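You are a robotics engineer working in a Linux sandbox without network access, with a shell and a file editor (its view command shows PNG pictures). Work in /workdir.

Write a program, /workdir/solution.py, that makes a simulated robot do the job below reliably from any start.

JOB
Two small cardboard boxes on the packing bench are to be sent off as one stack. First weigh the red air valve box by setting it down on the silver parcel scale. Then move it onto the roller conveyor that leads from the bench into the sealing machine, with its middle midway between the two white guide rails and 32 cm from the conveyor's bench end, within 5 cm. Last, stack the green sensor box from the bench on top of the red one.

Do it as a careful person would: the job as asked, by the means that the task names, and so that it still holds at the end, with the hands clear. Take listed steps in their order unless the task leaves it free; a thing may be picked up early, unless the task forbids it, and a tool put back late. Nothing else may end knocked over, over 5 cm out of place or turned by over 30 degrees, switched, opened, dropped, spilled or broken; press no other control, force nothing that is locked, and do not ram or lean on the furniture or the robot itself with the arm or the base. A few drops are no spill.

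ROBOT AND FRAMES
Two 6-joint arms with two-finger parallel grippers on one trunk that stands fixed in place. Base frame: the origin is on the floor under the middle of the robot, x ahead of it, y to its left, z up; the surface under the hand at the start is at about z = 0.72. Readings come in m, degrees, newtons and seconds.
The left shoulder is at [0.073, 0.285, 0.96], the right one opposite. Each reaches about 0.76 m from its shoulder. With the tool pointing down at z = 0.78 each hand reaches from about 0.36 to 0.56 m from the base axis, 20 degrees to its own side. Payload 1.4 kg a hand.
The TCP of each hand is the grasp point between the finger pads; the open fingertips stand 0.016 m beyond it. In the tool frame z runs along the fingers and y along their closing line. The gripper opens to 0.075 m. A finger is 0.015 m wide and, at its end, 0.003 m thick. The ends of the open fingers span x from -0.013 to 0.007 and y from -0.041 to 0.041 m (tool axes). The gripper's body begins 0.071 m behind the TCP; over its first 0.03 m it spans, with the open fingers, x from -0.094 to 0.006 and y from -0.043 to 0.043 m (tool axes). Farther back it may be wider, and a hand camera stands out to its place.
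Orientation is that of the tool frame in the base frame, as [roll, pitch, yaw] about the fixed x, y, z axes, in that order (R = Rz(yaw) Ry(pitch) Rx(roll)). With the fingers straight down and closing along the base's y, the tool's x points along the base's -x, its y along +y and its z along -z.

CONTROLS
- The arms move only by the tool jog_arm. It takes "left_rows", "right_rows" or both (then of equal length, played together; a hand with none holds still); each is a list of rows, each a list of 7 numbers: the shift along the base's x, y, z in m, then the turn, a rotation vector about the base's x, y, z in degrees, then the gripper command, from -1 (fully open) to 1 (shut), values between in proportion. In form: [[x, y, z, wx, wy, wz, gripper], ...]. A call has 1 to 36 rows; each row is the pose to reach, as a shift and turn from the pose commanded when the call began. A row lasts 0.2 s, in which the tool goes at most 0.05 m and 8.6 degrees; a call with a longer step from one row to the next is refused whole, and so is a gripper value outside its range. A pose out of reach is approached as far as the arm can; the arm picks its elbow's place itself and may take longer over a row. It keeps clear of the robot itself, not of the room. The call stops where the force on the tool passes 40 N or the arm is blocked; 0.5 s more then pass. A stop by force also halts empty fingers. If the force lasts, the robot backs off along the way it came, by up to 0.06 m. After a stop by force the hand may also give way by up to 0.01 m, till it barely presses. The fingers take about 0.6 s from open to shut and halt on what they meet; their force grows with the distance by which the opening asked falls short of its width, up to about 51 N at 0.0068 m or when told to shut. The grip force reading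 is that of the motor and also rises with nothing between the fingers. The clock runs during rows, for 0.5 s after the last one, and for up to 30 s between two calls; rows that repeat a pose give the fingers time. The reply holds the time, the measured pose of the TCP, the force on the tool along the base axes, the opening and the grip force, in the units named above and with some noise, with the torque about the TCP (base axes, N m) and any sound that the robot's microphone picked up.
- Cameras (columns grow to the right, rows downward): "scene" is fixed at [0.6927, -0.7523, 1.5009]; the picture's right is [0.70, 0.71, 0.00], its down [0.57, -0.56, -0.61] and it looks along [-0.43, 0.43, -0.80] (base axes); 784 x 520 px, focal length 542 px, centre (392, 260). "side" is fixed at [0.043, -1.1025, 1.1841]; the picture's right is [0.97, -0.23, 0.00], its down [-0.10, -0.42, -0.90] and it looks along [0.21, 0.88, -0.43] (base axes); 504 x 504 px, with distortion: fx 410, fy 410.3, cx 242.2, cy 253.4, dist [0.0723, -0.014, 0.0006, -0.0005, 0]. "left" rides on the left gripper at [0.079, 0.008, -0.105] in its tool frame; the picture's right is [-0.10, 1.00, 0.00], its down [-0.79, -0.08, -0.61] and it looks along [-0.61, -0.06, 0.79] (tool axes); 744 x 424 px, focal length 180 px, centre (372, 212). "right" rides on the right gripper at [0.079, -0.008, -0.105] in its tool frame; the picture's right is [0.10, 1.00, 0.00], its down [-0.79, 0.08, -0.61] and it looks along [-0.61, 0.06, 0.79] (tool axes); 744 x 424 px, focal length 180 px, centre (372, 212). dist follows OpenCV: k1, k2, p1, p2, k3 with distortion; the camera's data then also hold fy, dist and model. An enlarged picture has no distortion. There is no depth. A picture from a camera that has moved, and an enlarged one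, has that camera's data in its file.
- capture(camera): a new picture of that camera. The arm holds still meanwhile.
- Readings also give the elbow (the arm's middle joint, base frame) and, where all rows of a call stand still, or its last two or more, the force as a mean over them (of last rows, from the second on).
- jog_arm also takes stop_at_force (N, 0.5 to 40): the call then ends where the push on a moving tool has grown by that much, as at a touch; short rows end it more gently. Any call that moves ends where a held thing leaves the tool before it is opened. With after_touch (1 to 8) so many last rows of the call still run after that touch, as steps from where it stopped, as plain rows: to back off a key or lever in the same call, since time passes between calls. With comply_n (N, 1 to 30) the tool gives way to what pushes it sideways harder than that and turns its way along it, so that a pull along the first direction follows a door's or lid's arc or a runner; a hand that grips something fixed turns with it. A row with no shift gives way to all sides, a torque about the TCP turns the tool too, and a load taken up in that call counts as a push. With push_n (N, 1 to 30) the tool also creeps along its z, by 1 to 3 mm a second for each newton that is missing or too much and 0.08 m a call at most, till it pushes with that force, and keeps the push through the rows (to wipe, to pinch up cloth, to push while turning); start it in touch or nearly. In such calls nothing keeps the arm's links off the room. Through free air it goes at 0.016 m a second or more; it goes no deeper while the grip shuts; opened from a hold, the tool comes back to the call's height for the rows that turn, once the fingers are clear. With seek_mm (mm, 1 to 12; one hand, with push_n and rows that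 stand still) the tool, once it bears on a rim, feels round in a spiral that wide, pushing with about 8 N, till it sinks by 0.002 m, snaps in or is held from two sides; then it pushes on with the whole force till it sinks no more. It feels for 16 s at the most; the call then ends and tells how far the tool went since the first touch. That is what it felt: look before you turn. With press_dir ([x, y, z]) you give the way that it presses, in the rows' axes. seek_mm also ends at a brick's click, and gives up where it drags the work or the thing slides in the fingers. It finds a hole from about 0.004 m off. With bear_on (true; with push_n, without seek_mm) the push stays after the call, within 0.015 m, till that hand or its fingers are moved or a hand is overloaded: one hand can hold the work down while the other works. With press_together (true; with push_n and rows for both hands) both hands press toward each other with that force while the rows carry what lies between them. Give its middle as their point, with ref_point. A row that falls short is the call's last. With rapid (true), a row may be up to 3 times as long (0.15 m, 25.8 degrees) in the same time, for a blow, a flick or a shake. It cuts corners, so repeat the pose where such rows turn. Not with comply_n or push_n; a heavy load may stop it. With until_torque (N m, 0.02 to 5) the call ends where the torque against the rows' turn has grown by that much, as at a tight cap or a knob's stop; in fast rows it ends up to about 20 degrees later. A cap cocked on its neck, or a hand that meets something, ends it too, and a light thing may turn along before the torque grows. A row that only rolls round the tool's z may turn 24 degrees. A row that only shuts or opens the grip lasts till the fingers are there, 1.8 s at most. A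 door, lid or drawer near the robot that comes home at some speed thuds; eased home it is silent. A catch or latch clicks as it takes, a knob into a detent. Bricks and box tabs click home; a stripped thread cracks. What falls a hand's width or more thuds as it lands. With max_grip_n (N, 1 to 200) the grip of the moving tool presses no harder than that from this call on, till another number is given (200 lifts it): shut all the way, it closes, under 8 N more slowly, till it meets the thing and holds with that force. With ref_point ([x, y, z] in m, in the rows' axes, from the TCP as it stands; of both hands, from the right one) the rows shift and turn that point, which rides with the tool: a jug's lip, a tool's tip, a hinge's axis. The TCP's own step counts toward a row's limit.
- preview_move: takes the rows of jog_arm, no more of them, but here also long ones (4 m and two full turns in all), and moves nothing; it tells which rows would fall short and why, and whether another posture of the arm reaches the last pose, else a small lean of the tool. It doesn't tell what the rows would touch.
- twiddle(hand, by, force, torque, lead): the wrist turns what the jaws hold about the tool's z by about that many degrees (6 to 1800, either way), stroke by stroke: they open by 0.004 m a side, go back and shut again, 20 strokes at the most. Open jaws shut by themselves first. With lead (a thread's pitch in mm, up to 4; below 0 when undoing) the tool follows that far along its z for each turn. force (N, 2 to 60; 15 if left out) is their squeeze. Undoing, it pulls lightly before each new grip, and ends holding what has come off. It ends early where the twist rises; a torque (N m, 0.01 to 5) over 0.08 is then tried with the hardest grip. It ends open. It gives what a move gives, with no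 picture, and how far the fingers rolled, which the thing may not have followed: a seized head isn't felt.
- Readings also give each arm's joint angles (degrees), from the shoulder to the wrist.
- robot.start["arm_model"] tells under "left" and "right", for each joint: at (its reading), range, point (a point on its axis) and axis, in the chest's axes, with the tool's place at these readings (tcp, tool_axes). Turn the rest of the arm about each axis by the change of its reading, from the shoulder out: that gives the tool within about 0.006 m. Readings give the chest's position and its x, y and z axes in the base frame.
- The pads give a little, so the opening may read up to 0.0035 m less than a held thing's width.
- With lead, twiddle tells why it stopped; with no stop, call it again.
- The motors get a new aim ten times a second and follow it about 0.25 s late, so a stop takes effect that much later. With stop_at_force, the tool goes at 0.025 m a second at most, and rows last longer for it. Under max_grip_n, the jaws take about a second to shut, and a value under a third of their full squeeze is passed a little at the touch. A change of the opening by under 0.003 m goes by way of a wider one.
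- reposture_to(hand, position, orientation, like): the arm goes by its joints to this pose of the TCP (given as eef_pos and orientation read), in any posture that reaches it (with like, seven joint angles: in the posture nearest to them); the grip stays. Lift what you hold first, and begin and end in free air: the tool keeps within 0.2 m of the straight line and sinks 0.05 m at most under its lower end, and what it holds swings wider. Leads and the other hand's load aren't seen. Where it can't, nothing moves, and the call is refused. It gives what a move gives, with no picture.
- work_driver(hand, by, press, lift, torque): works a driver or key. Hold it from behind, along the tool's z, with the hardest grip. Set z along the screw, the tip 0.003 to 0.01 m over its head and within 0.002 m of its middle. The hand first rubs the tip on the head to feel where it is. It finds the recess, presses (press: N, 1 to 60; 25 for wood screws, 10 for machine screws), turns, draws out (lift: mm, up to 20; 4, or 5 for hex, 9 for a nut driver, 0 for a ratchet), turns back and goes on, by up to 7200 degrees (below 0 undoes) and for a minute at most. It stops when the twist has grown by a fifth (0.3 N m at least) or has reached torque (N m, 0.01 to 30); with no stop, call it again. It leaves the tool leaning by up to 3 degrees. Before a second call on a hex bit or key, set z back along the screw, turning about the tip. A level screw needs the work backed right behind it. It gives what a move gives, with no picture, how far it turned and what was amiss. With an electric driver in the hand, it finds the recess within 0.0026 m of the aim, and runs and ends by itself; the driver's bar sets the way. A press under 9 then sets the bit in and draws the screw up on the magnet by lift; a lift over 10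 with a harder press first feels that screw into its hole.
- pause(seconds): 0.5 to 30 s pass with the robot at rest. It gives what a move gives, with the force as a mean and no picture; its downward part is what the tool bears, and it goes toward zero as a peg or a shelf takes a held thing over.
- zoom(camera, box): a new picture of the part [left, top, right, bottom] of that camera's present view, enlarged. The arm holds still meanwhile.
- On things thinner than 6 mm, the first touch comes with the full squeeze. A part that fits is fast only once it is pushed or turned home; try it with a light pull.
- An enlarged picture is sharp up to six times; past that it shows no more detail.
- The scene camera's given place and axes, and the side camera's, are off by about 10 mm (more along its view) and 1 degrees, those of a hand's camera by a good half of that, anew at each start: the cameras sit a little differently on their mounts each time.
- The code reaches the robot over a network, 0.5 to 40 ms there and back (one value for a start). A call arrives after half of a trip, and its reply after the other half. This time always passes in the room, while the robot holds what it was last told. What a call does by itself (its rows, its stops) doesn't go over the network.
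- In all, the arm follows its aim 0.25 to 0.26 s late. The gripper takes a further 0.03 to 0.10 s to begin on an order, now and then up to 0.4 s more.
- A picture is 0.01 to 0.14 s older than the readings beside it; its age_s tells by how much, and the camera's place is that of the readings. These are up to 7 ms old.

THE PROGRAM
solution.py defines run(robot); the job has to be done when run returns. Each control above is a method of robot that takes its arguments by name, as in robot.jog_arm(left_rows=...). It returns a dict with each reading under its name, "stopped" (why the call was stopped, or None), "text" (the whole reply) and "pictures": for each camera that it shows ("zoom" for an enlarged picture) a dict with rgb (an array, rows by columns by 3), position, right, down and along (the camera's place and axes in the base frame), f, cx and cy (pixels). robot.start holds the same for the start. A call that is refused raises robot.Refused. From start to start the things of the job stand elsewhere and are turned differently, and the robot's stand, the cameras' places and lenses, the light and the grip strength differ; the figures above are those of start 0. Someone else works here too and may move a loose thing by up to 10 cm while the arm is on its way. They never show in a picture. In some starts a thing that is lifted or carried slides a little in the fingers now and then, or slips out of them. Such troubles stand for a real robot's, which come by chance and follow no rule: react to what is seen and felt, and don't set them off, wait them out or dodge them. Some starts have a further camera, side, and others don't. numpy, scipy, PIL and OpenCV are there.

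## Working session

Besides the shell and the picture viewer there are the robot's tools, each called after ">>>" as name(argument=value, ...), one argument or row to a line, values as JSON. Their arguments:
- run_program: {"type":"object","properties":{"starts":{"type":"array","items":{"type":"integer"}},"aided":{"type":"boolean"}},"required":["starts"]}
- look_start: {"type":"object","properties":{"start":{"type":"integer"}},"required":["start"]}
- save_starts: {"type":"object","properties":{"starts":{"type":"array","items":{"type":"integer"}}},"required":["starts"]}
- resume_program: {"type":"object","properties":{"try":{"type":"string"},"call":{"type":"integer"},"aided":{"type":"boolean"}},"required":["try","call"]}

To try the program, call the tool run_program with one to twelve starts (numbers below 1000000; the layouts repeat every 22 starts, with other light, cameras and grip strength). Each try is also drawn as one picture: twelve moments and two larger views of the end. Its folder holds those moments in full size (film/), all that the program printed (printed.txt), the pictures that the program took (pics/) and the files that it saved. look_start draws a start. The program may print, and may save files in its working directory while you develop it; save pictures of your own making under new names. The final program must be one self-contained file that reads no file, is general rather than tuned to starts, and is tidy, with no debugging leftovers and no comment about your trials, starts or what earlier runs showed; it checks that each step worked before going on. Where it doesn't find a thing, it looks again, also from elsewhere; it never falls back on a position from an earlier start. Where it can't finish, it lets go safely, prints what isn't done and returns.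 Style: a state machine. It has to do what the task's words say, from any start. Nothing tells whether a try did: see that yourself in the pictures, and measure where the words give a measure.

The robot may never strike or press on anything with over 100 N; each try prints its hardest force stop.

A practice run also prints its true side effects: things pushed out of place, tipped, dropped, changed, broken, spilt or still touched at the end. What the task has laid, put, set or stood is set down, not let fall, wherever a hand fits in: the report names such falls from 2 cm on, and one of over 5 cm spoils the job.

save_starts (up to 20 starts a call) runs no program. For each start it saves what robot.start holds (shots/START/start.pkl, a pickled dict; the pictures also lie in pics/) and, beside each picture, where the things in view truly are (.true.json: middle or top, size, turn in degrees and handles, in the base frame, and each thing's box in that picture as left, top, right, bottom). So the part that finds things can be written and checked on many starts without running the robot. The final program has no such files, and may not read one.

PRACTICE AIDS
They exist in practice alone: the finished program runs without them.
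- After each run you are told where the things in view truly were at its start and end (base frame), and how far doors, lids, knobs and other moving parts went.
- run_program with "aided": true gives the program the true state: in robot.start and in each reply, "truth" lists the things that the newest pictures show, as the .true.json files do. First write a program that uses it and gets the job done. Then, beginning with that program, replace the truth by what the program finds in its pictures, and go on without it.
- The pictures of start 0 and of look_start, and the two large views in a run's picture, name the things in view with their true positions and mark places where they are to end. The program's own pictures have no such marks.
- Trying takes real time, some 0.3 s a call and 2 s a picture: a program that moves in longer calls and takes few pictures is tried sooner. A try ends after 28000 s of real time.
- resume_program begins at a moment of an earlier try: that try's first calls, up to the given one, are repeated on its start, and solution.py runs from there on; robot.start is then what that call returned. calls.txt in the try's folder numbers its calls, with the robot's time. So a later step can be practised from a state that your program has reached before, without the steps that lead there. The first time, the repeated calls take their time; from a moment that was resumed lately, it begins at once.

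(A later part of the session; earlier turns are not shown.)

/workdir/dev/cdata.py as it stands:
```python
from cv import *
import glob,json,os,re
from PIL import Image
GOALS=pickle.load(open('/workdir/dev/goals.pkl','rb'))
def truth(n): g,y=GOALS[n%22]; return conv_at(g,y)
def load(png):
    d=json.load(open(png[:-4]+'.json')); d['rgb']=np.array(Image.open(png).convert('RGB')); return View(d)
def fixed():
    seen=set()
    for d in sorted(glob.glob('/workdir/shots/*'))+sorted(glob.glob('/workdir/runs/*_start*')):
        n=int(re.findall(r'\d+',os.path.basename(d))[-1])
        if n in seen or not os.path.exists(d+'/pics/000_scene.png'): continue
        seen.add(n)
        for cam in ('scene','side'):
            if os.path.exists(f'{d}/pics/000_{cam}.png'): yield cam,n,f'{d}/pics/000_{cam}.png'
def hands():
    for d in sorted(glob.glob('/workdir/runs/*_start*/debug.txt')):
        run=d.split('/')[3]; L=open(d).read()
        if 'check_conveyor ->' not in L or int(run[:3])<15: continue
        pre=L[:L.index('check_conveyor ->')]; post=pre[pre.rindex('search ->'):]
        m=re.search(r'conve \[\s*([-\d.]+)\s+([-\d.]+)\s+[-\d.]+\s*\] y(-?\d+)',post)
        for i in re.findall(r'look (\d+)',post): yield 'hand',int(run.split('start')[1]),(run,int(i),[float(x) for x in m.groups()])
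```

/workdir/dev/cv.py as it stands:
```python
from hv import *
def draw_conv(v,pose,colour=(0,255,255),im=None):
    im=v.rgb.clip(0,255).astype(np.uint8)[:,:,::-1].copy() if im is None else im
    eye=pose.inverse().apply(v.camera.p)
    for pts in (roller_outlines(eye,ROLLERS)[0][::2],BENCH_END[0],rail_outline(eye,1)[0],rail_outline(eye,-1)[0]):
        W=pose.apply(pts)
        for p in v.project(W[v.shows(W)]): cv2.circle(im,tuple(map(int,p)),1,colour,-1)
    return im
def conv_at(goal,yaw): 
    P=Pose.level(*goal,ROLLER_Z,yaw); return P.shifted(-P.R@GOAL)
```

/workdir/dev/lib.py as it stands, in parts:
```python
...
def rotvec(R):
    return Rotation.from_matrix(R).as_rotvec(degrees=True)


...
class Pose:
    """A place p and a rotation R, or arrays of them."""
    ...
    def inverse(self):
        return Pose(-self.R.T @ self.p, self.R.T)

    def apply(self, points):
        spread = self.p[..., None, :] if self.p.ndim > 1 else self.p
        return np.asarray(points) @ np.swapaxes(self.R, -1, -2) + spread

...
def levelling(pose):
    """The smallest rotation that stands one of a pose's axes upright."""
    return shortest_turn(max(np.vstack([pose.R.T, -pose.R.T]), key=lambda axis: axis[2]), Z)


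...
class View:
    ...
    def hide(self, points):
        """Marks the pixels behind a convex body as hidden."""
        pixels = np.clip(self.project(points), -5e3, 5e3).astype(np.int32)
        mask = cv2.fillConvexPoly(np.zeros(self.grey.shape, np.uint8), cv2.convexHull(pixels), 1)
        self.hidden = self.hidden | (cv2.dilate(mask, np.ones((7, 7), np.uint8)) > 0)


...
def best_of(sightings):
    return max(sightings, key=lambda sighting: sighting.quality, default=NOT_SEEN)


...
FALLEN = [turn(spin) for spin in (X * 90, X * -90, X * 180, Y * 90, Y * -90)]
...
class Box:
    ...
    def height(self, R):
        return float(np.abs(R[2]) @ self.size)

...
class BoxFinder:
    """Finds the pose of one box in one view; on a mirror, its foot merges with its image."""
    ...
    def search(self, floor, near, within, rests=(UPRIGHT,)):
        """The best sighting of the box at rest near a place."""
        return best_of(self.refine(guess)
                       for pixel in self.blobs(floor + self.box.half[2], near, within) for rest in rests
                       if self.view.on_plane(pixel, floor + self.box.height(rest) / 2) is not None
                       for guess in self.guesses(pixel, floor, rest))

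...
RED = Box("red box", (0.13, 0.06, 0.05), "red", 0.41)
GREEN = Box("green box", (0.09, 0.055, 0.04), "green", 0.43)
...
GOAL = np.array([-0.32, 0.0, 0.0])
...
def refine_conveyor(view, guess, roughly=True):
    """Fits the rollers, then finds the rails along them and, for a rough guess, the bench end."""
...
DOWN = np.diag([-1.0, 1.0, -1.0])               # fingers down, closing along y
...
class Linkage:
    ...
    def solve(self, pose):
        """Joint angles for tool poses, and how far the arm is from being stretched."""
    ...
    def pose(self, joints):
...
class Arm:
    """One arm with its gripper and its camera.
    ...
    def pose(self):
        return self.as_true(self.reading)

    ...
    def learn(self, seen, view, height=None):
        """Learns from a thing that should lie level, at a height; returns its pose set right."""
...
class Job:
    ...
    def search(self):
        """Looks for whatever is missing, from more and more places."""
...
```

View /workdir/dev/s1.png

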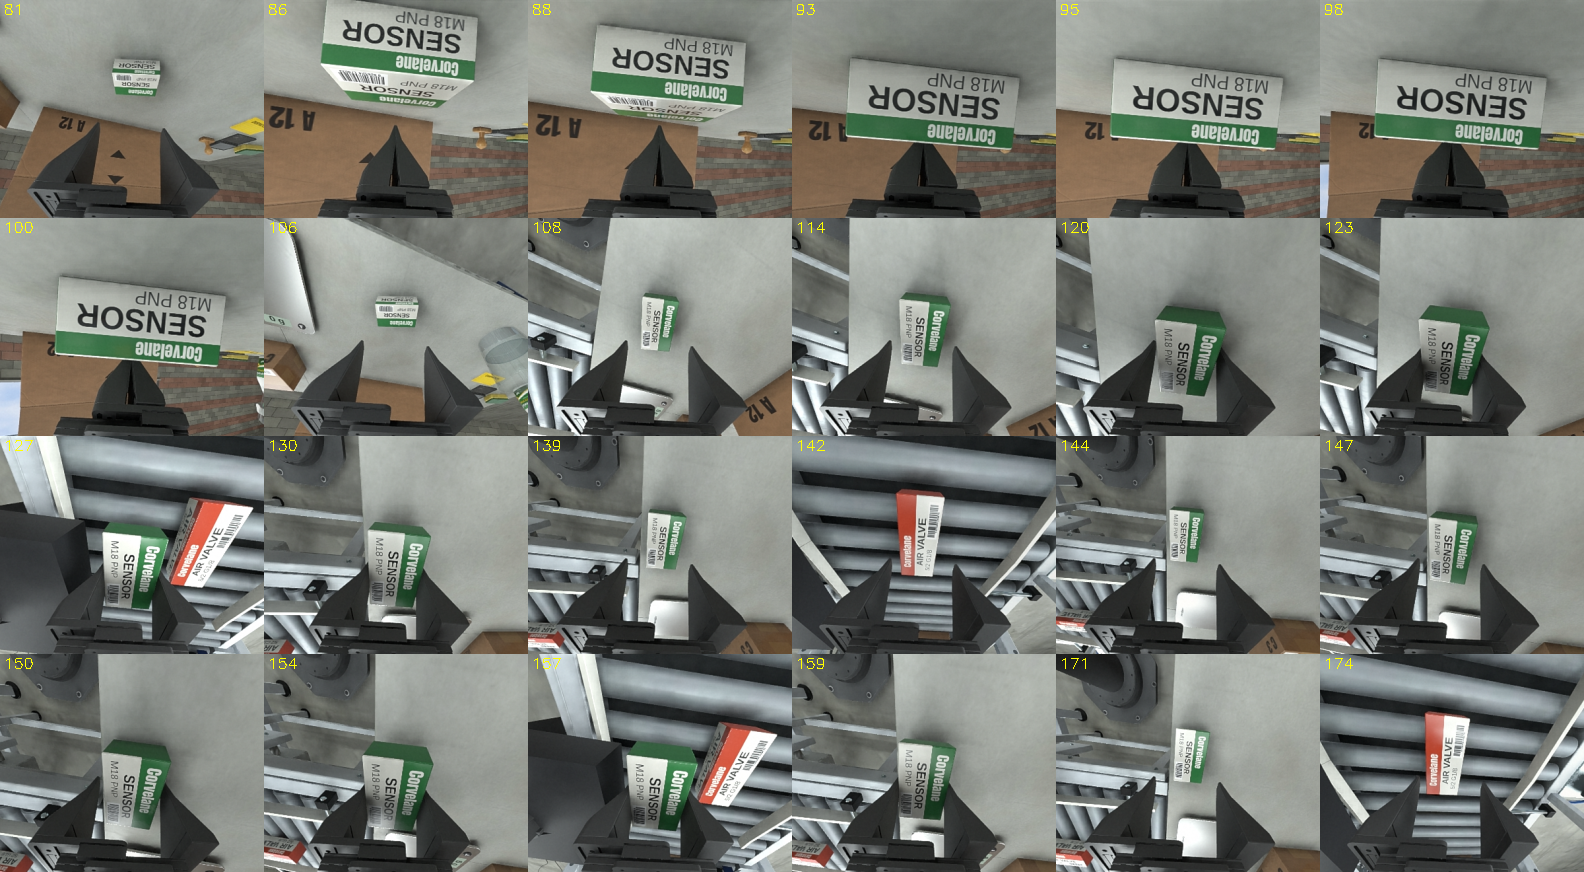

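View /workdir/dev/s2.png

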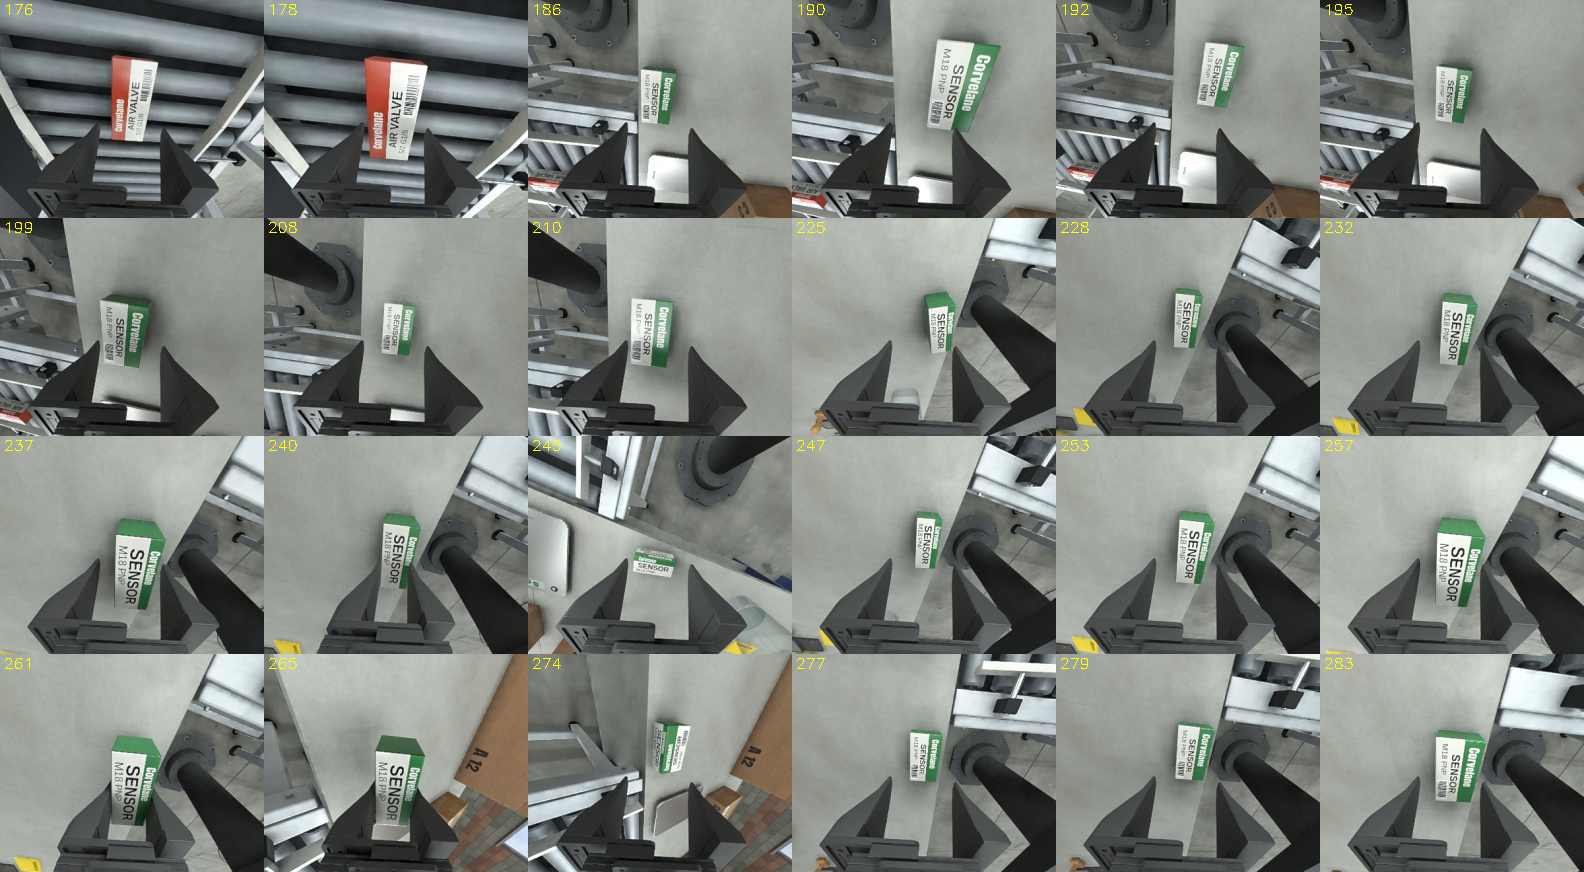

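```bash
cd /workdir; cat > dev/t_1112.py <<'EOF'
from cdata import *
d='runs/035_start1112/pics/'
print(json.load(open(d+'127_right.json')).keys())
st=pickle.load(open('shots/12/start.pkl','rb')) if os.path.exists('shots/12/start.pkl') else None
v0=load(d+'000_right.png')
for i in (74,127,142,157,174,176,178):
    v=load(d+f'{i:03d}_right.png'); v.doubt=0.01,4
    F=BoxFinder(RED,v); s=F.search(0.72,np.array([0.13,-0.59,0.72]),0.12)
    print(i,v.camera.p*1000,'red',s.pose.p*1000,round(s.pose.yaw),round(s.pose.lean,1),rotvec(levelling(s.pose)),round(s.quality,2))
for i in (78,79):
    v=load(glob.glob(d+f'{i:03d}_*.png')[0]); s=BoxFinder(RED,v).search(0.72,np.array([0.13,-0.59,0.72]),0.06); c=refine_conveyor(v,truth(1112))
    print(i,s.pose.p*1000,s.quality,c.pose.apply(GOAL)*1000,c.quality)
EOF
python dev/t_1112.py; sed -n '1,400p' runs/036_start1112/debug.txt | grep -v "^    #.* look\|^choose\|^carry\|^set_down ->" | awk '!/^    #.* jog/ || /stopped|reach/' | sed 's/ tl0//; s/  */ /g' | cut -c1-150 | tail -60
```

```text
dict_keys(['position', 'right', 'down', 'along', 'f', 'cx', 'cy', 'age_s'])
74 [ 153.  -597.   968.9] red [ 120.524 -617.891  753.488] -1 1.5 [0.863 1.192 0.   ] 0.99
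127 [ 194.9 -503.9  941.7] red [ 100.639 -637.591  731.501] -1 6.5 [ 6.346 -1.33   0.   ] 0.52
142 [ 205.9 -611.4  951.5] red [ 123.38 -618.71  751.54] -1 1.6 [1.352 0.847 0.   ] 0.99
157 [ 206.2 -500.3  949.8] red [ 121.473 -617.907  754.102] -1 2.5 [2.497 0.314 0.   ] 0.88
174 [ 195.1 -596.7  964.8] red [ 123.797 -619.229  753.553] -1 1.5 [0.72 1.32 0.  ] 0.98
176 [ 193.9 -596.   958.8] red [ 122.458 -618.908  752.812] -1 1.0 [0.492 0.855 0.   ] 0.98
178 [ 195.3 -612.7  908.1] red [ 122.085 -616.695  750.089] -1 1.3 [1.206 0.52  0.   ] 0.99
78 [ 155.054 -592.873  744.007] 0.8291911718206538 [ 142.613 -583.12   705.841] 0.7531126551330091
79 [ 112.373 -600.262  746.651] 0.9799628677520709 [ 111.246 -588.677  722.111] 0.5851950564887375
 sight True red b [ 573.4 -500.9 765. ] y44 l0 err[-0.6 -5.9 0. ] -0.4 q [99.9 99.9] tilt [-1. 2.1 0. ] sag 8.4
 held [ 1.5 -0.1 0.3] [ 0. 38.8 0.1] q [99.8 99.8]
grasp -> carry 
 target [ 131.8 -593.9 745. ] 0 conveyor
 target [ 131.8 -593.9 745. ] 0 conveyor
 held [ 3.2 -0.1 2.2] [-0.1 37.2 0.1] q [99.7 99.7]
 confirm True 0.7 conve [ 116.3 -602.2 720. ] y-0 l0 err[ -8.7 -16.2 0. ] -0.4
 target [ 122.5 -602.2 745. ] 0 conveyor
 sight True red b [ 120.5 -603.8 745. ] y-1 l0 err[-10.5 -16.8 0. ] -0.7 q [99.5 99.5] tilt [-0.7 2.5 0. ] sag 10.4
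check_placing -> check_delivery 
 near red b 0.87 [ 143.9 -582. 722.3]
 conv q 0.74 [ 142.1 -582.8 704.9] -0.5
check_delivery -> choose 
 sight True green [ 683.3 -157.2 742. ] y-72 l0 err[0.3 2.8 0. ] 0.3 q [82.5 95.9] tilt [-2.1 3.6 0. ] sag 5.0
approach -> draw_nearer drag 3.3 [-133.1 -43.5 0. ] [35.2 11.5 17.6] [-161.9 50. 180. ]
 sight True green [ 682.7 -160.8 742. ] y-71 l0 err[-0.3 -0.8 0. ] 0.5 q [94.7 94.7] tilt [-2. 3.7 0. ] sag 12.5
 sight True green [ 682.6 -160.6 742. ] y-71 l0 err[-0.4 -0.6 0. ] 0.9 q [81.8 81.8] tilt [-2.2 4. 0. ] sag 12.8
 sight True green [ 655.8 -167. 743.5] y-71 l0 err[-1.2 -1. 1.5] 1.3 q [83.1 83.1] tilt [-2.2 4.2 0. ] sag 12.8
 sight True green [ 623.7 -177.1 742. ] y-70 l0 err[-1.3 -1.1 0. ] 1.6 q [83. 83.5] tilt [-2.1 4. 0. ] sag 13.8
 sight True green [ 591.3 -188.5 742. ] y-70 l0 err[-1.7 -0.5 0. ] 1.7 q [82.9 82.9] tilt [-2.1 3.9 0. ] sag 13.3
 sight True green [ 559.5 -199.9 742. ] y-70 l0 err[-1.5 -0.9 0. ] 1.6 q [83.5 83.5] tilt [-2.1 3.8 0. ] sag 12.9
 near green 0.98 [ 544.1 -201.3 730.2]
 sight True green [ 546.9 -200.9 742. ] y-72 l0 err[0.9 1.1 0. ] -0.3 q [ 6.9 98.8] tilt [-2.2 3. 0. ] sag 1.1
draw_nearer -> choose 
 sight True green [ 550.6 -202. 742. ] y-73 l0 err[ 4.6 -0. 0. ] -1.4 q [99.5 99.5] tilt [-0.1 0.8 0. ] sag 2.1
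approach -> grasp hold [ 0. -0. 5.] [-0. 0. 0.]
 sight True green [ 549.8 -201.5 742. ] y-73 l0 err[3.8 0.5 0. ] -1.4 q [97.8 97.8] tilt [ 0.1 -0.6 0. ] sag 1.2
 sight True green [ 547.4 -203.5 742. ] y-73 l0 err[ 1.4 -1.5 0. ] -1.4 q [91.1 91.1] tilt [-0.1 0.5 0. ] sag -0.6
 #197 jog r 1 p [ 554.8 -200.6 801.5] F [-1.9 -0.5 0.8] o 20.6 0.2 stopped in row 1 (right hand): the held thing left the tool; the commanded pose is 
recover -> look_again 
 near green 0.98 [ 555.8 -194.9 745.8]
look_again -> choose red b [ 120.5 -603.8 745. ] y-1 l0 err[-10.5 -16.8 0. ] -0.7 green [ 551.2 -200.2 742. ] y-74 l0 err[2.2 1.8 0. ] -0.7 tl0 scale 
 sight True green [ 555.1 -202.2 742. ] y-74 l0 err[ 6.1 -0.2 0. ] -1.3 q [98.3 99.7] tilt [-0. 0.8 0. ] sag 2.6
approach -> grasp hold [ 0. -0. 5.] [0. 0. 0.]
 sight True green [ 553.6 -204.7 742. ] y-75 l0 err[ 4.6 -2.7 0. ] -1.5 q [99.5 99.5] tilt [ 0.2 -0.2 0. ] sag 0.7
 sight True green [ 551.9 -206.8 742. ] y-74 l0 err[ 2.9 -4.8 0. ] -1.3 q [94.1 94.1] tilt [-0. 0.7 0. ] sag 2.0
 held [ 1.5 0.6 34.7] [-0.3 -0.1 0.1] q [96.2 96.2]
grasp -> regrip 
 #215 jog r 1 p [ 553.2 -206.2 788.1] F [-4. -0.4 0.1] o 22.6 0.1 stopped in row 1 (right hand): the held thing left the tool; the commanded pose is n
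recover -> look_again 
 near green 0.98 [ 548.5 -197.9 742.9]
look_again -> choose red b [ 120.5 -603.8 745. ] y-1 l0 err[-10.5 -16.8 0. ] -0.7 green [ 544.2 -202.4 742. ] y-74 l0 err[1.2 2.6 0. ] -1.3 tl0 scale 
 sight True green [ 548.1 -203.9 742. ] y-75 l0 err[5.1 1.1 0. ] -1.8 q [97.6 99.5] tilt [0.1 0.6 0. ] sag 1.7
approach -> grasp hold [-0. 0. 5.] [0. 0. 0.]
 sight True green [ 546.4 -207.1 742. ] y-75 l0 err[ 3.4 -2.1 0. ] -2.1 q [99.5 99.5] tilt [ 0.2 -0.5 0. ] sag 0.6
 sight True green [ 545.1 -208.8 742. ] y-75 l0 err[ 2.1 -3.8 0. ] -2.0 q [95. 95.] tilt [-0. 0.7 0. ] sag 1.3
 held [ 0.6 -0.1 1.4] [-1.4 0.3 -0.5] q [93.1 93.1]
grasp -> carry 
 target [ 120.5 -603.8 790. ] 179 red box
 held [ 0.9 -0.3 0.5] [-0.9 0.2 -0.5] q [97.3 97.3]
 sight True red b [ 122.7 -605.8 745. ] y-0 l0 err[ -8.3 -18.8 0. ] -0.4 q [98.4 98.4] tilt [0.5 3.1 0. ] sag 10.6
 target [ 122.7 -605.8 790. ] 180 red box
 held [ 0.7 -0.3 0.7] [-0.7 -0. -0.5] q [94.8 94.8]
 confirm True 0.96 red b [ 122.2 -608.6 745. ] y-0 l0 err[ -8.8 -21.6 0. ] -0.3
 target [ 122.2 -608.6 790. ] 180 red box
 sight True green [ 126.4 -615.1 790. ] y180 l0 err[ -8.6 -21.1 0. ] -1.2 q [95.9 95.9] tilt [0.8 0.1 0. ] sag 8.8
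check_placing -> choose 
 sight True green [ 126.6 -616. 790. ] y180 l0 err[ -8.4 -22. 0. ] -1.2 q [95.1 95.1] tilt [ 0.8 -0.6 0. ] sag 8.9
 sight True red b [ 123.7 -612.2 745. ] y-1 l0 err[ -7.3 -25.2 0. ] -1.2 q [96.2 96.2] tilt [-0. -0.8 0. ] sag 12.2
finish -> None red b [ 123.7 -612.2 745. ] y-1 l0 err[ -7.3 -25.2 0. ] -1.2 green [ 126.6 -616. 790. ] y180 l0 err[ -8.4 -22. 0. ] -1.2 tl0 scale [ 56
```

```bash
cd /workdir; cat src/i_planning.py src/g_linkage.py
```

```text
# ------------------------------------------------------------------------------------ planning

@dataclass
class Block:
    """An obstacle: a rectangle, and all that lies under it."""
    frame: Pose
    half: tuple
    top: float
    headroom: float = 0.005

    def clearance(self, points):
        """How far to its side each point is; infinite for those that pass over it."""
        beyond = np.abs((points - self.frame.p) @ self.frame.R[:, :2]) - self.half
        aside = np.linalg.norm(np.maximum(beyond, 0), axis=-1) + np.minimum(beyond.max(axis=-1), 0)
        return np.where(points[..., 2] > self.top + self.headroom, np.inf, aside)


# The part of the robot that carries its arms.
CROSSBEAM = Block(Pose.level(0.041, 0, 0, 0), (0.123, 0.437), 0.857, 0.015)


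def wire(corners, spacing=0.02):
    """Points along a line through corners."""
    corners = np.array(corners, float)
    return np.concatenate([np.linspace(a, b, 2 + int(np.linalg.norm(b - a) / spacing))[1:]
                           for a, b in zip(corners, corners[1:])])


def hand_outline(opening):
    """Points along the edges of the fingers, the gripper's body and the camera, in the tool's frame."""
    y = opening / 2
    half = wire([[-0.094, 0, -0.06], [-0.09, y + 0.009, -0.047], [-0.03, y + 0.008, -0.018],
                 [-0.011, y + 0.004, 0.016], [0.006, y + 0.004, 0.016], [0.006, y + 0.013, -0.025],
                 [0.006, y + 0.026, -0.055], [0.006, 0.046, -0.066], [0.006, 0.045, -0.1],
                 [0.095, 0.022, -0.105], [0.095, 0.022, -0.14], [-0.044, 0.04, -0.166],
                 [-0.094, 0.043, -0.1], [-0.094, 0.046, -0.066]], 0.025)
    return np.vstack([half, half * [1, -1, 1]])


HAND, SHUT_HAND = hand_outline(FULLY_OPEN), hand_outline(0)


def outline(box):
    """Points around the bottom and the top of a box."""
    return wire(box.corners[[0, 2, 6, 4, 0, 1, 3, 7, 5, 1]], 0.025)


def clearance(poses, points, obstacles):
    """The least distance from the obstacles of points that ride with each of the poses."""
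    placed = poses.apply(points)
    return np.min([block.clearance(placed).min(axis=-1) for block in obstacles], axis=0)


def raised(tool, height):
    """The pose from which the fingers slide down on a box, between upright and along themselves."""
    way = Z - tool.R[..., 2] * [0.6, 0.6, 0]
    way = way - tool.R[..., 1] * np.sum(way * tool.R[..., 1], axis=-1, keepdims=True)
    return tool.shifted(height * way / way[..., 2:])


@dataclass
class Options:
    """Poses to choose from, and what each costs."""
    poses: Pose
    costs: np.ndarray

    @staticmethod
    def of(pairs):
        poses, costs = zip(*pairs)
        return Options(Pose.stack(poses), np.array(costs, float))

    def __add__(self, other):
        return Options(Pose(np.concatenate([self.poses.p, other.poses.p]),
                            np.concatenate([self.poses.R, other.poses.R])),
                       np.concatenate([self.costs, other.costs]))

    def both_ways(self):
        return self + Options(self.poses @ HALF_TURN, self.costs)


def grasps(half, roll):
    """Tool poses across a box's width, in a frame that rests as the box does."""
    if half[2] > half[0]:       # it stands on end
        depth, ways = 0.04, itertools.product((-50, -40, -35, 0, 30), (0.3, 0, -0.3), [0])
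    else:
        deep = itertools.product((*range(-20, 51, 10), 55), (0.3, 0, -0.2, -0.4, -0.7), [0])
        shallow = itertools.product((0, 20, 40), (0.3, 0, -0.4), [0.015])
        depth, ways = 0.026, [*deep, *shallow]
    options = []
    for pitch, offset, higher in ways:
        R = turn(X * roll) @ turn(-Y * pitch) @ DOWN
        z = max(0.009 - half[2] - (HAND @ R[2]).min(), half[2] - depth) + higher
        cost = (abs(pitch - 2) / 80 + max(pitch - 45, 0) / 12 + abs(offset) + 3 * offset ** 2
                + abs(roll) / 12 + 100 * higher)
        options.append((Pose([offset * half[0], 0, z], R), cost))
    return Options.of(options)


def holds(box, R, roll=0):
    """Tool poses in a box's frame for gripping it, from any side, where it rests turned by R."""
    frame, half = box.resting(Pose(np.zeros(3), R))
    sides = []
    for yaw in (0, 90, 180, 270):
        across = np.abs(turn(Z * yaw)) @ half
        if 2 * across[1] < FULLY_OPEN:
            options = grasps(across, roll)
            side = Pose(np.zeros(3), R.T @ frame.R @ turn(Z * yaw))
            sides.append(Options(side @ options.poses, options.costs))
    return sum(sides[1:], sides[0])


def shoulder_distance(arms, places):
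    return np.min([np.linalg.norm(places - arm.linkage.base, axis=-1) for arm in arms], axis=0)


def effort(arm, tools, obstacles, hand=HAND):
    """The cost of bringing the hand down to tool poses; infinite where that cannot be done."""
    lowest = tools.p[..., 2] + (tools.R[..., 2, :] @ hand.T).min(axis=-1)
    costs = np.where(lowest > BENCH_Z - 0.002, 300 * np.maximum(BENCH_Z + 0.006 - lowest, 0), np.inf)
    free = np.isfinite(costs)
    spare = np.minimum(arm.spare(tools[free]), arm.spare(raised(tools[free], 0.05)) + 0.003)
    costs[free] += np.where(spare > 0.006, 30 * np.maximum(0.03 - spare, 0), np.inf)
    free = np.isfinite(costs)
    room = clearance(tools[free], hand, obstacles)
    costs[free] += np.where(room > -0.002, 150 * np.maximum(0.016 - room, 0), np.inf)
    for pose in arm.missed:
        is_alike = np.sum(tools.R * pose.R, axis=(-2, -1)) > 1 + 2 * np.cos(np.radians(15))
        costs += is_alike & (np.linalg.norm(tools.p - pose.p, axis=-1) < 0.12)
    return costs


def placing_costs(arm, tools_on_box, targets, obstacles):
    """For each target and each hold, the cost of setting the box down there."""
    tools = targets.poses[:, None] @ tools_on_box[None]
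    costs = np.full(tools.p.shape[:2], np.inf)
    from_above = tools.R[..., 2, 2] < -0.45
    costs[from_above] = effort(arm, tools[from_above], obstacles)
    return costs + targets.costs[:, None]


def least_placing_costs(arm, tools_on_box, targets, obstacles):
    return placing_costs(arm, tools_on_box, targets.both_ways(), obstacles).min(axis=0, initial=np.inf)


def onward_costs(arms, box, rest, places, targets, obstacles):
    """For places where a box rests on the same face, the least cost of one move to a target."""
    options, best = holds(box, rest), np.inf
    for arm in arms:
        costs = options.costs + least_placing_costs(arm, options.poses, targets, obstacles)
        useful = np.isfinite(costs)
        picking = effort(arm, places[:, None] @ options.poses[useful][None], obstacles)
        best = np.minimum(best, (picking + costs[useful]).min(axis=1, initial=np.inf))
    return best


@dataclass
class Pick:
    cost: float
    arm: Arm
    hold: Pose      # the tool's pose in the box's frame


def plan_pick(arms, box, pose, targets, obstacles):
    """The best way to pick a box up so that it can be set down on one of the targets."""
    picks = []
    for arm in arms:
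        placing = least_placing_costs(arm, holds(box, pose.R).poses, targets, obstacles)
        for roll in range(-10, 11, 5):
            options = holds(box, pose.R, roll)
            tools = pose @ options.poses
            costs = effort(arm, tools, obstacles) + options.costs + placing + arm.way_cost(tools)
            picks.append(Pick(costs.min(), arm, options.poses[costs.argmin()]))
    return min(picks, key=lambda pick: pick.cost)


def hooks(edge, outward):
    """Poses in which the shut fingers reach down over a point on a box's top edge."""
    ways = itertools.product(range(-40, 41, 20), (0, 20, 35, 45, 50, 55, 60, 65), (0, -90, 90),
                             (0.018, 0.012, 0.006))
    yaw, pitch, spin, beyond = np.array(list(ways)).T[..., None]
    R = turn((heading(outward) + yaw) * Z) @ turn(-pitch * Y) @ DOWN @ turn(spin * Z)
    slant = np.radians(pitch + 13 * (spin != 0))      # the fingers' backs taper
    depth = np.minimum(beyond / np.cos(np.radians(yaw)) / np.tan(slant + 1e-3), 0.018)
    tips = edge + (beyond + 0.003) * outward - (depth - 0.003) * Z
    costs = np.abs(yaw) / 80 + np.abs(pitch - 30) / 50 + np.abs(spin) / 120 + 120 * (0.018 - beyond)
    return Options(Pose(tips - 0.015 * R[..., 2], R), costs[:, 0])


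@dataclass
class Drag:
    cost: float
    arm: Arm
    hook: Pose      # the tool's pose, with its place taken from the box's middle
    shift: np.ndarray


def plan_drag(arms, box, pose, shifts, costs, obstacles):
    """The best way to hook a box by its far side and to draw it along by one of the shifts."""
    (frame, half), drags = box.resting(pose), [Drag(np.inf, None, None, None)]
    for shift, cost in sorted(zip(shifts, costs), key=lambda option: option[1]):
        if cost > min(drag.cost for drag in drags):
            break
        back = -frame.R.T @ unit(shift)
        side = np.argmax(np.abs(back[:2]))
        edge = frame.apply(back * half[side] / abs(back[side]) + half[2] * Z)
        options = hooks(edge, frame.R[:, side] * np.sign(back[side]))
        tools = options.poses
        free = tools.apply(SHUT_HAND)[..., 2].min(axis=1) > frame.p[2] - half[2] + 0.006
        for share in (0, 0.5):
            free &= clearance(tools.shifted(share * shift), SHUT_HAND, obstacles) > 0.005
        for arm in arms:
            spare = arm.spare(tools)
            totals = cost + options.costs + effort(arm, tools.shifted(shift), obstacles, SHUT_HAND)
            totals += np.where(free & (spare > 0.002), 60 * np.maximum(0.02 - spare, 0), np.inf)
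            totals += 1.0 * arm.is_parked
            drags.append(Drag(totals.min(), arm, tools[totals.argmin()].shifted(-pose.p), shift))
    return min(drags, key=lambda drag: drag.cost)


# ---------------------------------------------------------------------------------------- arms

FULLY_OPEN = 0.075
GRIP_FORCE, GUARD_FORCE = 30, 30
DOWN = np.diag([-1.0, 1.0, -1.0])               # fingers down, closing along y
WRIST_TO_TCP = np.array([0.044, 0.0, 0.1663])   # in tool axes
SHOULDER_OFFSET, UPPER_ARM, FOREARM, WRIST_LINK = 0.02, 0.264, 0.2522, 0.074
FOREARM_BEND = np.arctan2(0.06, 0.245)
JOINT_LOW = np.array([-140, -80, 0, -84, 8, -110])
JOINT_HIGH = np.array([140, 112, 168, 84, 172, 110])


class Linkage:
    """The kinematics of one arm.  Joint angles count as the right arm's do."""

    def __init__(self, base):
        self.base = np.array(base, float)

    def solve(self, pose):
        """Joint angles for tool poses, and how far the arm is from being stretched."""
        def dot(a, b):
            return np.sum(a * b, axis=-1)

        wrist = pose.p - pose.R @ WRIST_TO_TCP - self.base
        azimuth = np.arctan2(wrist[..., 1], wrist[..., 0])
        out = np.stack([np.cos(azimuth), np.sin(azimuth), 0 * azimuth], axis=-1)
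        across = np.cross(Z, out)
        x, z = pose.R[..., 0], pose.R[..., 2]
        lean = np.arctan2(dot(z, out), -z[..., 2])
        r = dot(wrist, out) - WRIST_LINK * np.sin(lean) - SHOULDER_OFFSET
        h = wrist[..., 2] + WRIST_LINK * np.cos(lean)
        span = np.hypot(r, h)
        bend = np.arccos(np.clip(
            (span ** 2 - UPPER_ARM ** 2 - FOREARM ** 2) / (2 * UPPER_ARM * FOREARM), -1, 1))
        shoulder = np.arctan2(r, h) - np.arctan2(FOREARM * np.sin(bend),
                                                 UPPER_ARM + FOREARM * np.cos(bend))
        elbow = bend + FOREARM_BEND
        inward = -np.cos(lean)[..., None] * out - np.sin(lean)[..., None] * Z
        joints = [azimuth, shoulder, elbow, np.pi - lean - shoulder - elbow,
                  np.arccos(np.clip(dot(z, across), -1, 1)),
                  np.arctan2(dot(np.cross(inward, x), z), dot(inward, x))]
        return np.degrees(np.stack(joints, axis=-1)), UPPER_ARM + FOREARM - span

    def pose(self, joints):
        azimuth, shoulder, elbow, wrist, swing, roll = joints
        upper = turn(Y * shoulder)
        fore = turn(Y * (shoulder + elbow - np.degrees(FOREARM_BEND)))
        hand = turn(Y * (shoulder + elbow + wrist))
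        R = hand @ turn(X * (swing - 90)) @ turn(Z * roll)
        p = (SHOULDER_OFFSET * X + UPPER_ARM * upper[:, 2] + FOREARM * fore[:, 2]
             + WRIST_LINK * hand[:, 2] + R @ WRIST_TO_TCP)
        return Pose(self.base, turn(Z * azimuth)) @ Pose(p, R)

    def spare(self, pose):
        """The reach to spare at tool poses; below zero where they cannot be taken."""
        joints, slack = self.solve(pose)
        return np.where(np.all((joints > JOINT_LOW) & (joints < JOINT_HIGH), axis=-1), slack, -1.0)

    def within_reach(self, pose, spare):
        """The pose, drawn toward the shoulder if it lies too far out, and down if too high."""
        most = np.clip(flat_distance(self.base, pose.p) - 0.3, 0.001, 0.2)
        inward = np.outer(np.arange(0, most, 0.005), unit((self.base - pose.p) * [1, 1, 0]))
        for drop in np.arange(0, max(pose.p[2] - 0.85, 0.001), 0.01):
            options = Pose(pose.p + inward - drop * Z, np.tile(pose.R, (len(inward), 1, 1)))
            feasible = self.spare(options) >= spare
            if feasible.any():
                return options[feasible.argmax()]
        return pose

    def sweep(self, start, end):
        """Poses from start to end by way of the joints, at an evenly changing height."""
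        first, last = (self.solve(pose)[0] for pose in (start, end))
        shares = np.linspace(0, 1, 3 + int(np.abs(last - first).max() / 4))[1:-1]
        poses = [self.pose(first + share * (last - first)) for share in shares]
        for pose, share in zip(poses, shares):
            pose.p[2] = start.p[2] + share * (end.p[2] - start.p[2])
        return [self.within_reach(pose, 0.002) for pose in poses] + [end]
```

>>> save_starts(
  starts=[1112],
)

```text
shots/1112: start.pkl, pics/000_scene.true.json, pics/000_right.true.json, pics/000_left.true.json, pics/000_side.true.json
```

```bash
cd /workdir; cat > dev/t_1112.py <<'EOF'
from cdata import *
d='runs/035_start1112/pics/'
st=pickle.load(open('shots/1112/start.pkl','rb'))
print(st['arm_model']['right']['range'])
class R:
    start=st
    def capture(s,camera):
        p=json.load(open(s.png[:-4]+'.json')); p['rgb']=np.array(Image.open(s.png).convert('RGB')); return {'pictures':{camera:p}}
r=R(); arm=Arm(r,'right',0); np.set_printoptions(precision=1)
def look(i,opening=0.075):
    r.png=d+f'{i:03d}_right.png'; arm.opening=opening; return arm.look()
for i in (6,9,12): look(i)
print('fingers',arm.fingers.quality,arm.fingers.pose.p*1000,rotvec(arm.fingers.pose.R))
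for i,box,op in [(74,RED,.075),(120,GREEN,.075),(127,RED,.054),(139,GREEN,.075),(142,RED,.075),(150,GREEN,.075),(157,RED,.054)]+[(i,GREEN if i not in(174,176,178) else RED,.075) for i in (171,174,176,178,186,190,192,195,199,208,210,225,228,232,237,247,253,257,274,277,279,283)]:
    v=look(i,op); near=np.array([0.13,-0.6,0.72]) if box is RED else np.array([0.5,-0.22,0.72])
    if op<0.07: v.hide((arm.pose@Pose([0,0,0.005],DOWN)).apply(GREEN.corners))
    F=BoxFinder(box,v); s=best_of([F.search(0.722,near,0.12),F.search(0.722,near,0.12,FALLEN)] if i>=225 else [F.search(0.722,near,0.12)])
    P=arm.learn(s.pose,v,(0.72 if box is RED else 0.722)+box.height(levelling(s.pose)@s.pose.R)/2)
    print(i,box.name[:3],P.p*1000,round(P.yaw),round(P.lean),f'q{s.quality:.2f} tilt',arm.tilt,'sag',round(arm.sag*1000,1),'tool',arm.pose.p*1000,'in tool',(arm.pose.inverse()@P).p*1000,'J',arm.linkage.solve(arm.reading)[0].round())
EOF
python dev/t_1112.py | sed 's/  */ /g'; awk '$1>=148 && $1<=200' runs/035_start1112/calls.txt | tr '\n' ';'
```

```text
[[-148.0, 173.0], [-88.0, 118.0], [0.0, 0.0], [2.0, 175.0], [-88.0, 88.0], [2.0, 178.0], [-118.0, 118.0]]
fingers 0.975 [ 3.3 -1.7 2.6] [-0.1 -0.1 0.1]
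74 red [ 114.8 -618. 745. ] -1 0 q0.99 tilt [-1.1 1. 0. ] sag 9.8 tool [ 104.2 -609.1 836.2] in tool [-12.3 6.7 91.2] J [-98. 17. 121. 41. 74. 82.]
120 gre [ 550.2 -206.5 742. ] -74 0 q0.95 tilt [-0.2 0.8 0. ] sag 1.3 tool [ 549.1 -203.9 742.2] in tool [-2.7 0.4 0.2] J [ 6. 69. 52. 60. 90. 80.]
127 red [ 119.7 -578.9 745. ] 179 0 q0.58 tilt [-0.4 2.6 0. ] sag 11.5 tool [ 115.1 -510.7 824.3] in tool [ 7. 71.4 76.3] J [-87. -3. 143. 40. 90. 94.]
139 gre [ 487.1 -248.5 742. ] -90 0 q0.95 tilt [-0.5 -1.1 0. ] sag 3.9 tool [ 473.9 -251.5 836.3] in tool [-1.5 6.2 95. ] J [-1. 35. 92. 50. 87. 89.]
142 red [ 118.7 -618.3 745. ] -1 0 q0.99 tilt [-0.8 1.1 0. ] sag 9.5 tool [ 121.5 -622.8 840.2] in tool [ 2.2 -9.1 94.9] J [-86. 15. 118. 43. 93. 97.]
150 gre [ 480.3 -247.7 742. ] -91 0 q0.81 tilt [-0.2 -0.2 0. ] sag 0.6 tool [ 478.7 -246.3 745.9] in tool [-1.4 1.9 3.8] J [ 1. 51. 87. 46. 90. 91.]
157 red [ 116.4 -636.1 737.4] 0 6 q0.67 tilt [-0.2 -0.2 0. ] sag 0.6 tool [ 124.7 -505.7 844.5] in tool [ -6.1 132.6 104.7] J [-84. -4. 141. 45. 91. 96.]
171 gre [ 489.9 -246.5 742. ] -90 0 q0.97 tilt [-0.9 -2.6 0. ] sag 3.0 tool [ 481.3 -259.1 857. ] in tool [ -4.8 4.4 115.8] J [-4. 39. 82. 60. 81. 86.]
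174 red [ 118. -620.7 745. ] -1 0 q0.98 tilt [-1.6 -0.1 0. ] sag 11.6 tool [ 119.5 -620.1 846.6] in tool [ -3. -14.6 100.5] J [-88. 10. 123. 38. 88. 92.]
176 red [ 117.5 -619.9 745. ] -1 0 q0.98 tilt [-1.1 0.2 0. ] sag 10.7 tool [ 116.3 -613.9 841.8] in tool [ 0.7 -3.6 96.9] J [-88. 12. 123. 40. 89. 92.]
178 red [ 118.3 -617.2 745. ] 0 0 q0.99 tilt [-0.4 1.2 0. ] sag 7.8 tool [ 116.7 -621.7 793.7] in tool [ 1.4 -4.6 48.7] J [-88. 23. 121. 35. 89. 93.]
186 gre [ 486.8 -244.7 742. ] -90 0 q0.99 tilt [-0.5 -0.8 0. ] sag -0.0 tool [ 493.7 -250.1 858.6] in tool [ 4.5 -4.5 116.7] J [ 0. 42. 75. 65. 89. 91.]
190 gre [ 525.7 -206.5 742. ] -90 0 q0.93 tilt [-1.4 -2.7 0. ] sag 3.2 tool [ 493. -245.3 788.5] in tool [39.8 33.8 44.9] J [ 1. 49. 78. 57. 90. 92.]
192 gre [ 536.8 -205.1 742. ] -90 0 q0.57 tilt [-1. -4.8 0. ] sag 6.4 tool [ 492.8 -245.3 868.6] in tool [ 41.3 46. 125.5] J [ 1. 45. 66. 75. 90. 92.]
195 gre [ 536.9 -203.1 742. ] -90 0 q0.97 tilt [-1.8 -5.9 0. ] sag 0.9 tool [ 535.1 -213.4 858.3] in tool [ 8.6 -0.4 116.5] J [ 4. 59. 45. 81. 88. 94.]
199 gre [ 524.6 -205. 742. ] -90 0 q0.93 tilt [-0.8 -3. 0. ] sag -1.6 tool [ 538.3 -204.1 792.5] in tool [-1.3 -9.6 51.4] J [ 6. 67. 45. 76. 89. 96.]
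208 gre [ 531.8 -208.1 742. ] -90 0 q1.00 tilt [-1.6 -4. 0. ] sag 2.2 tool [ 524.6 -223.8 856.5] in tool [-23.4 5.7 113.2] J [-3. 53. 61. 70. 70. 87.]
210 gre [ 523.4 -205. 742. ] -90 0 q0.99 tilt [-0.5 -2.3 0. ] sag -0.0 tool [ 537.8 -219.5 800.7] in tool [ -7.8 -11.2 60.6] J [-2. 63. 55. 68. 69. 88.]
225 gre [ 491.3 -189.8 747.4] -78 94 q0.97 tilt [-0.5 -2.3 0. ] sag -0.0 tool [ 525.7 -213.2 847.2] in tool [ -5.6 28.7 104.2] J [ 12. 59. 46. 78. 79. -78.]
228 gre [ 484.3 -193.7 749.5] -79 90 q1.00 tilt [-1.7 1.2 0. ] sag -1.3 tool [ 484.8 -193.3 859.3] in tool [ -0.4 -2.2 109.8] J [ 19. 42. 75. 63. 89. -82.]
232 gre [ 482.6 -194. 749.5] -79 90 q1.00 tilt [-1.7 2.5 0. ] sag -1.5 tool [ 488.6 -192.4 810.4] in tool [ 0.2 5.5 60.9] J [ 19. 45. 82. 51. 89. -82.]
237 gre [ 483.3 -193.6 749.5] -79 90 q1.00 tilt [-1.7 2.7 0. ] sag -0.6 tool [ 487.2 -193. 761. ] in tool [-0.2 3.8 11.6] J [ 19. 49. 86. 42. 89. -82.]
247 gre [ 479.6 -193.2 749.5] -80 90 q0.90 tilt [-1.8 3.1 0. ] sag -1.3 tool [ 493.6 -197.8 863.7] in tool [ -8.8 5.8 114.7] J [ 18. 44. 70. 66. 89. -80.]
253 gre [ 480.7 -192. 749.5] -80 90 q1.00 tilt [-1.7 2.9 0. ] sag -0.5 tool [ 487.6 -190.2 809.1] in tool [ 0.5 6.5 59.7] J [ 19. 44. 83. 51. 89. -81.]
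257 gre [ 481. -192.1 749.5] -80 90 q0.99 tilt [-1.6 2.8 0. ] sag -1.5 tool [ 485.5 -190.8 764.7] in tool [ 0.5 4.6 15.3] J [ 19. 49. 86. 43. 88. -80.]
274 gre [ 480.8 -244.9 742. ] 90 0 q0.88 tilt [-1. 3.5 0. ] sag 5.8 tool [ 379.9 -247.9 851.2] in tool [ 2.4 20. 147.3] J [ 1. -6. 155. -7. 89. 92.]
277 gre [ 471.4 -240.4 742. ] 89 0 q0.99 tilt [-2.1 5.4 0. ] sag -1.0 tool [ 482.5 -244.4 870. ] in tool [-10.3 1.8 128.2] J [ 13. 39. 77. 63. 90. -74.]
279 gre [ 469.4 -241.6 742. ] 88 0 q0.92 tilt [-1.6 7.1 0. ] sag -0.5 tool [ 492.1 -237.1 850.8] in tool [ 4.1 6.5 111. ] J [ 13. 44. 73. 64. 87. -77.]
283 gre [ 475.5 -240.4 742. ] 88 0 q0.98 tilt [-1.8 6.6 0. ] sag 0.3 tool [ 486. -239.2 790.6] in tool [ 1.4 5.8 49.3] J [ 13. 45. 85. 48. 88. -75.]
148 201.0 s capture;149 202.4 s jog_arm;150 202.4 s capture;151 204.8 s jog_arm;152 206.3 s pause;153 207.4 s jog_arm;154 209.3 s jog_arm;155 210.0 s jog_arm;156 215.2 s jog_arm;157 215.2 s capture;158 216.8 s jog_arm;159 217.5 s jog_arm;160 218.2 s jog_arm;161 218.2 s capture;162 220.3 s jog_arm;163 220.3 s capture;164 222.6 s jog_arm;165 222.6 s capture;166 224.2 s jog_arm;167 224.9 s jog_arm;168 225.6 s jog_arm;169 225.6 s capture;170 227.9 s jog_arm;171 228.8 s jog_arm;172 230.3 s pause;173 231.4 s jog_arm;174 233.4 s jog_arm;175 234.3 s jog_arm;176 236.8 s jog_arm;177 236.8 s capture;178 238.2 s jog_arm;179 238.2 s capture;180 240.5 s jog_arm;181 241.2 s jog_arm;182 241.9 s jog_arm;183 242.7 s jog_arm;184 244.2 s pause;185 245.3 s jog_arm;186 247.2 s jog_arm;187 248.7 s pause;188 249.8 s jog_arm;189 251.7 s jog_arm;190 258.0 s jog_arm;191 258.8 s jog_arm;192 259.6 s jog_arm;193 259.6 s capture;194 265.3 s jog_arm;195 265.3 s capture;196 266.7 s jog_arm;197 267.6 s jog_arm;198 268.3 s jog_arm;199 268.3 s capture;200 270.5 s jog_arm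;
```

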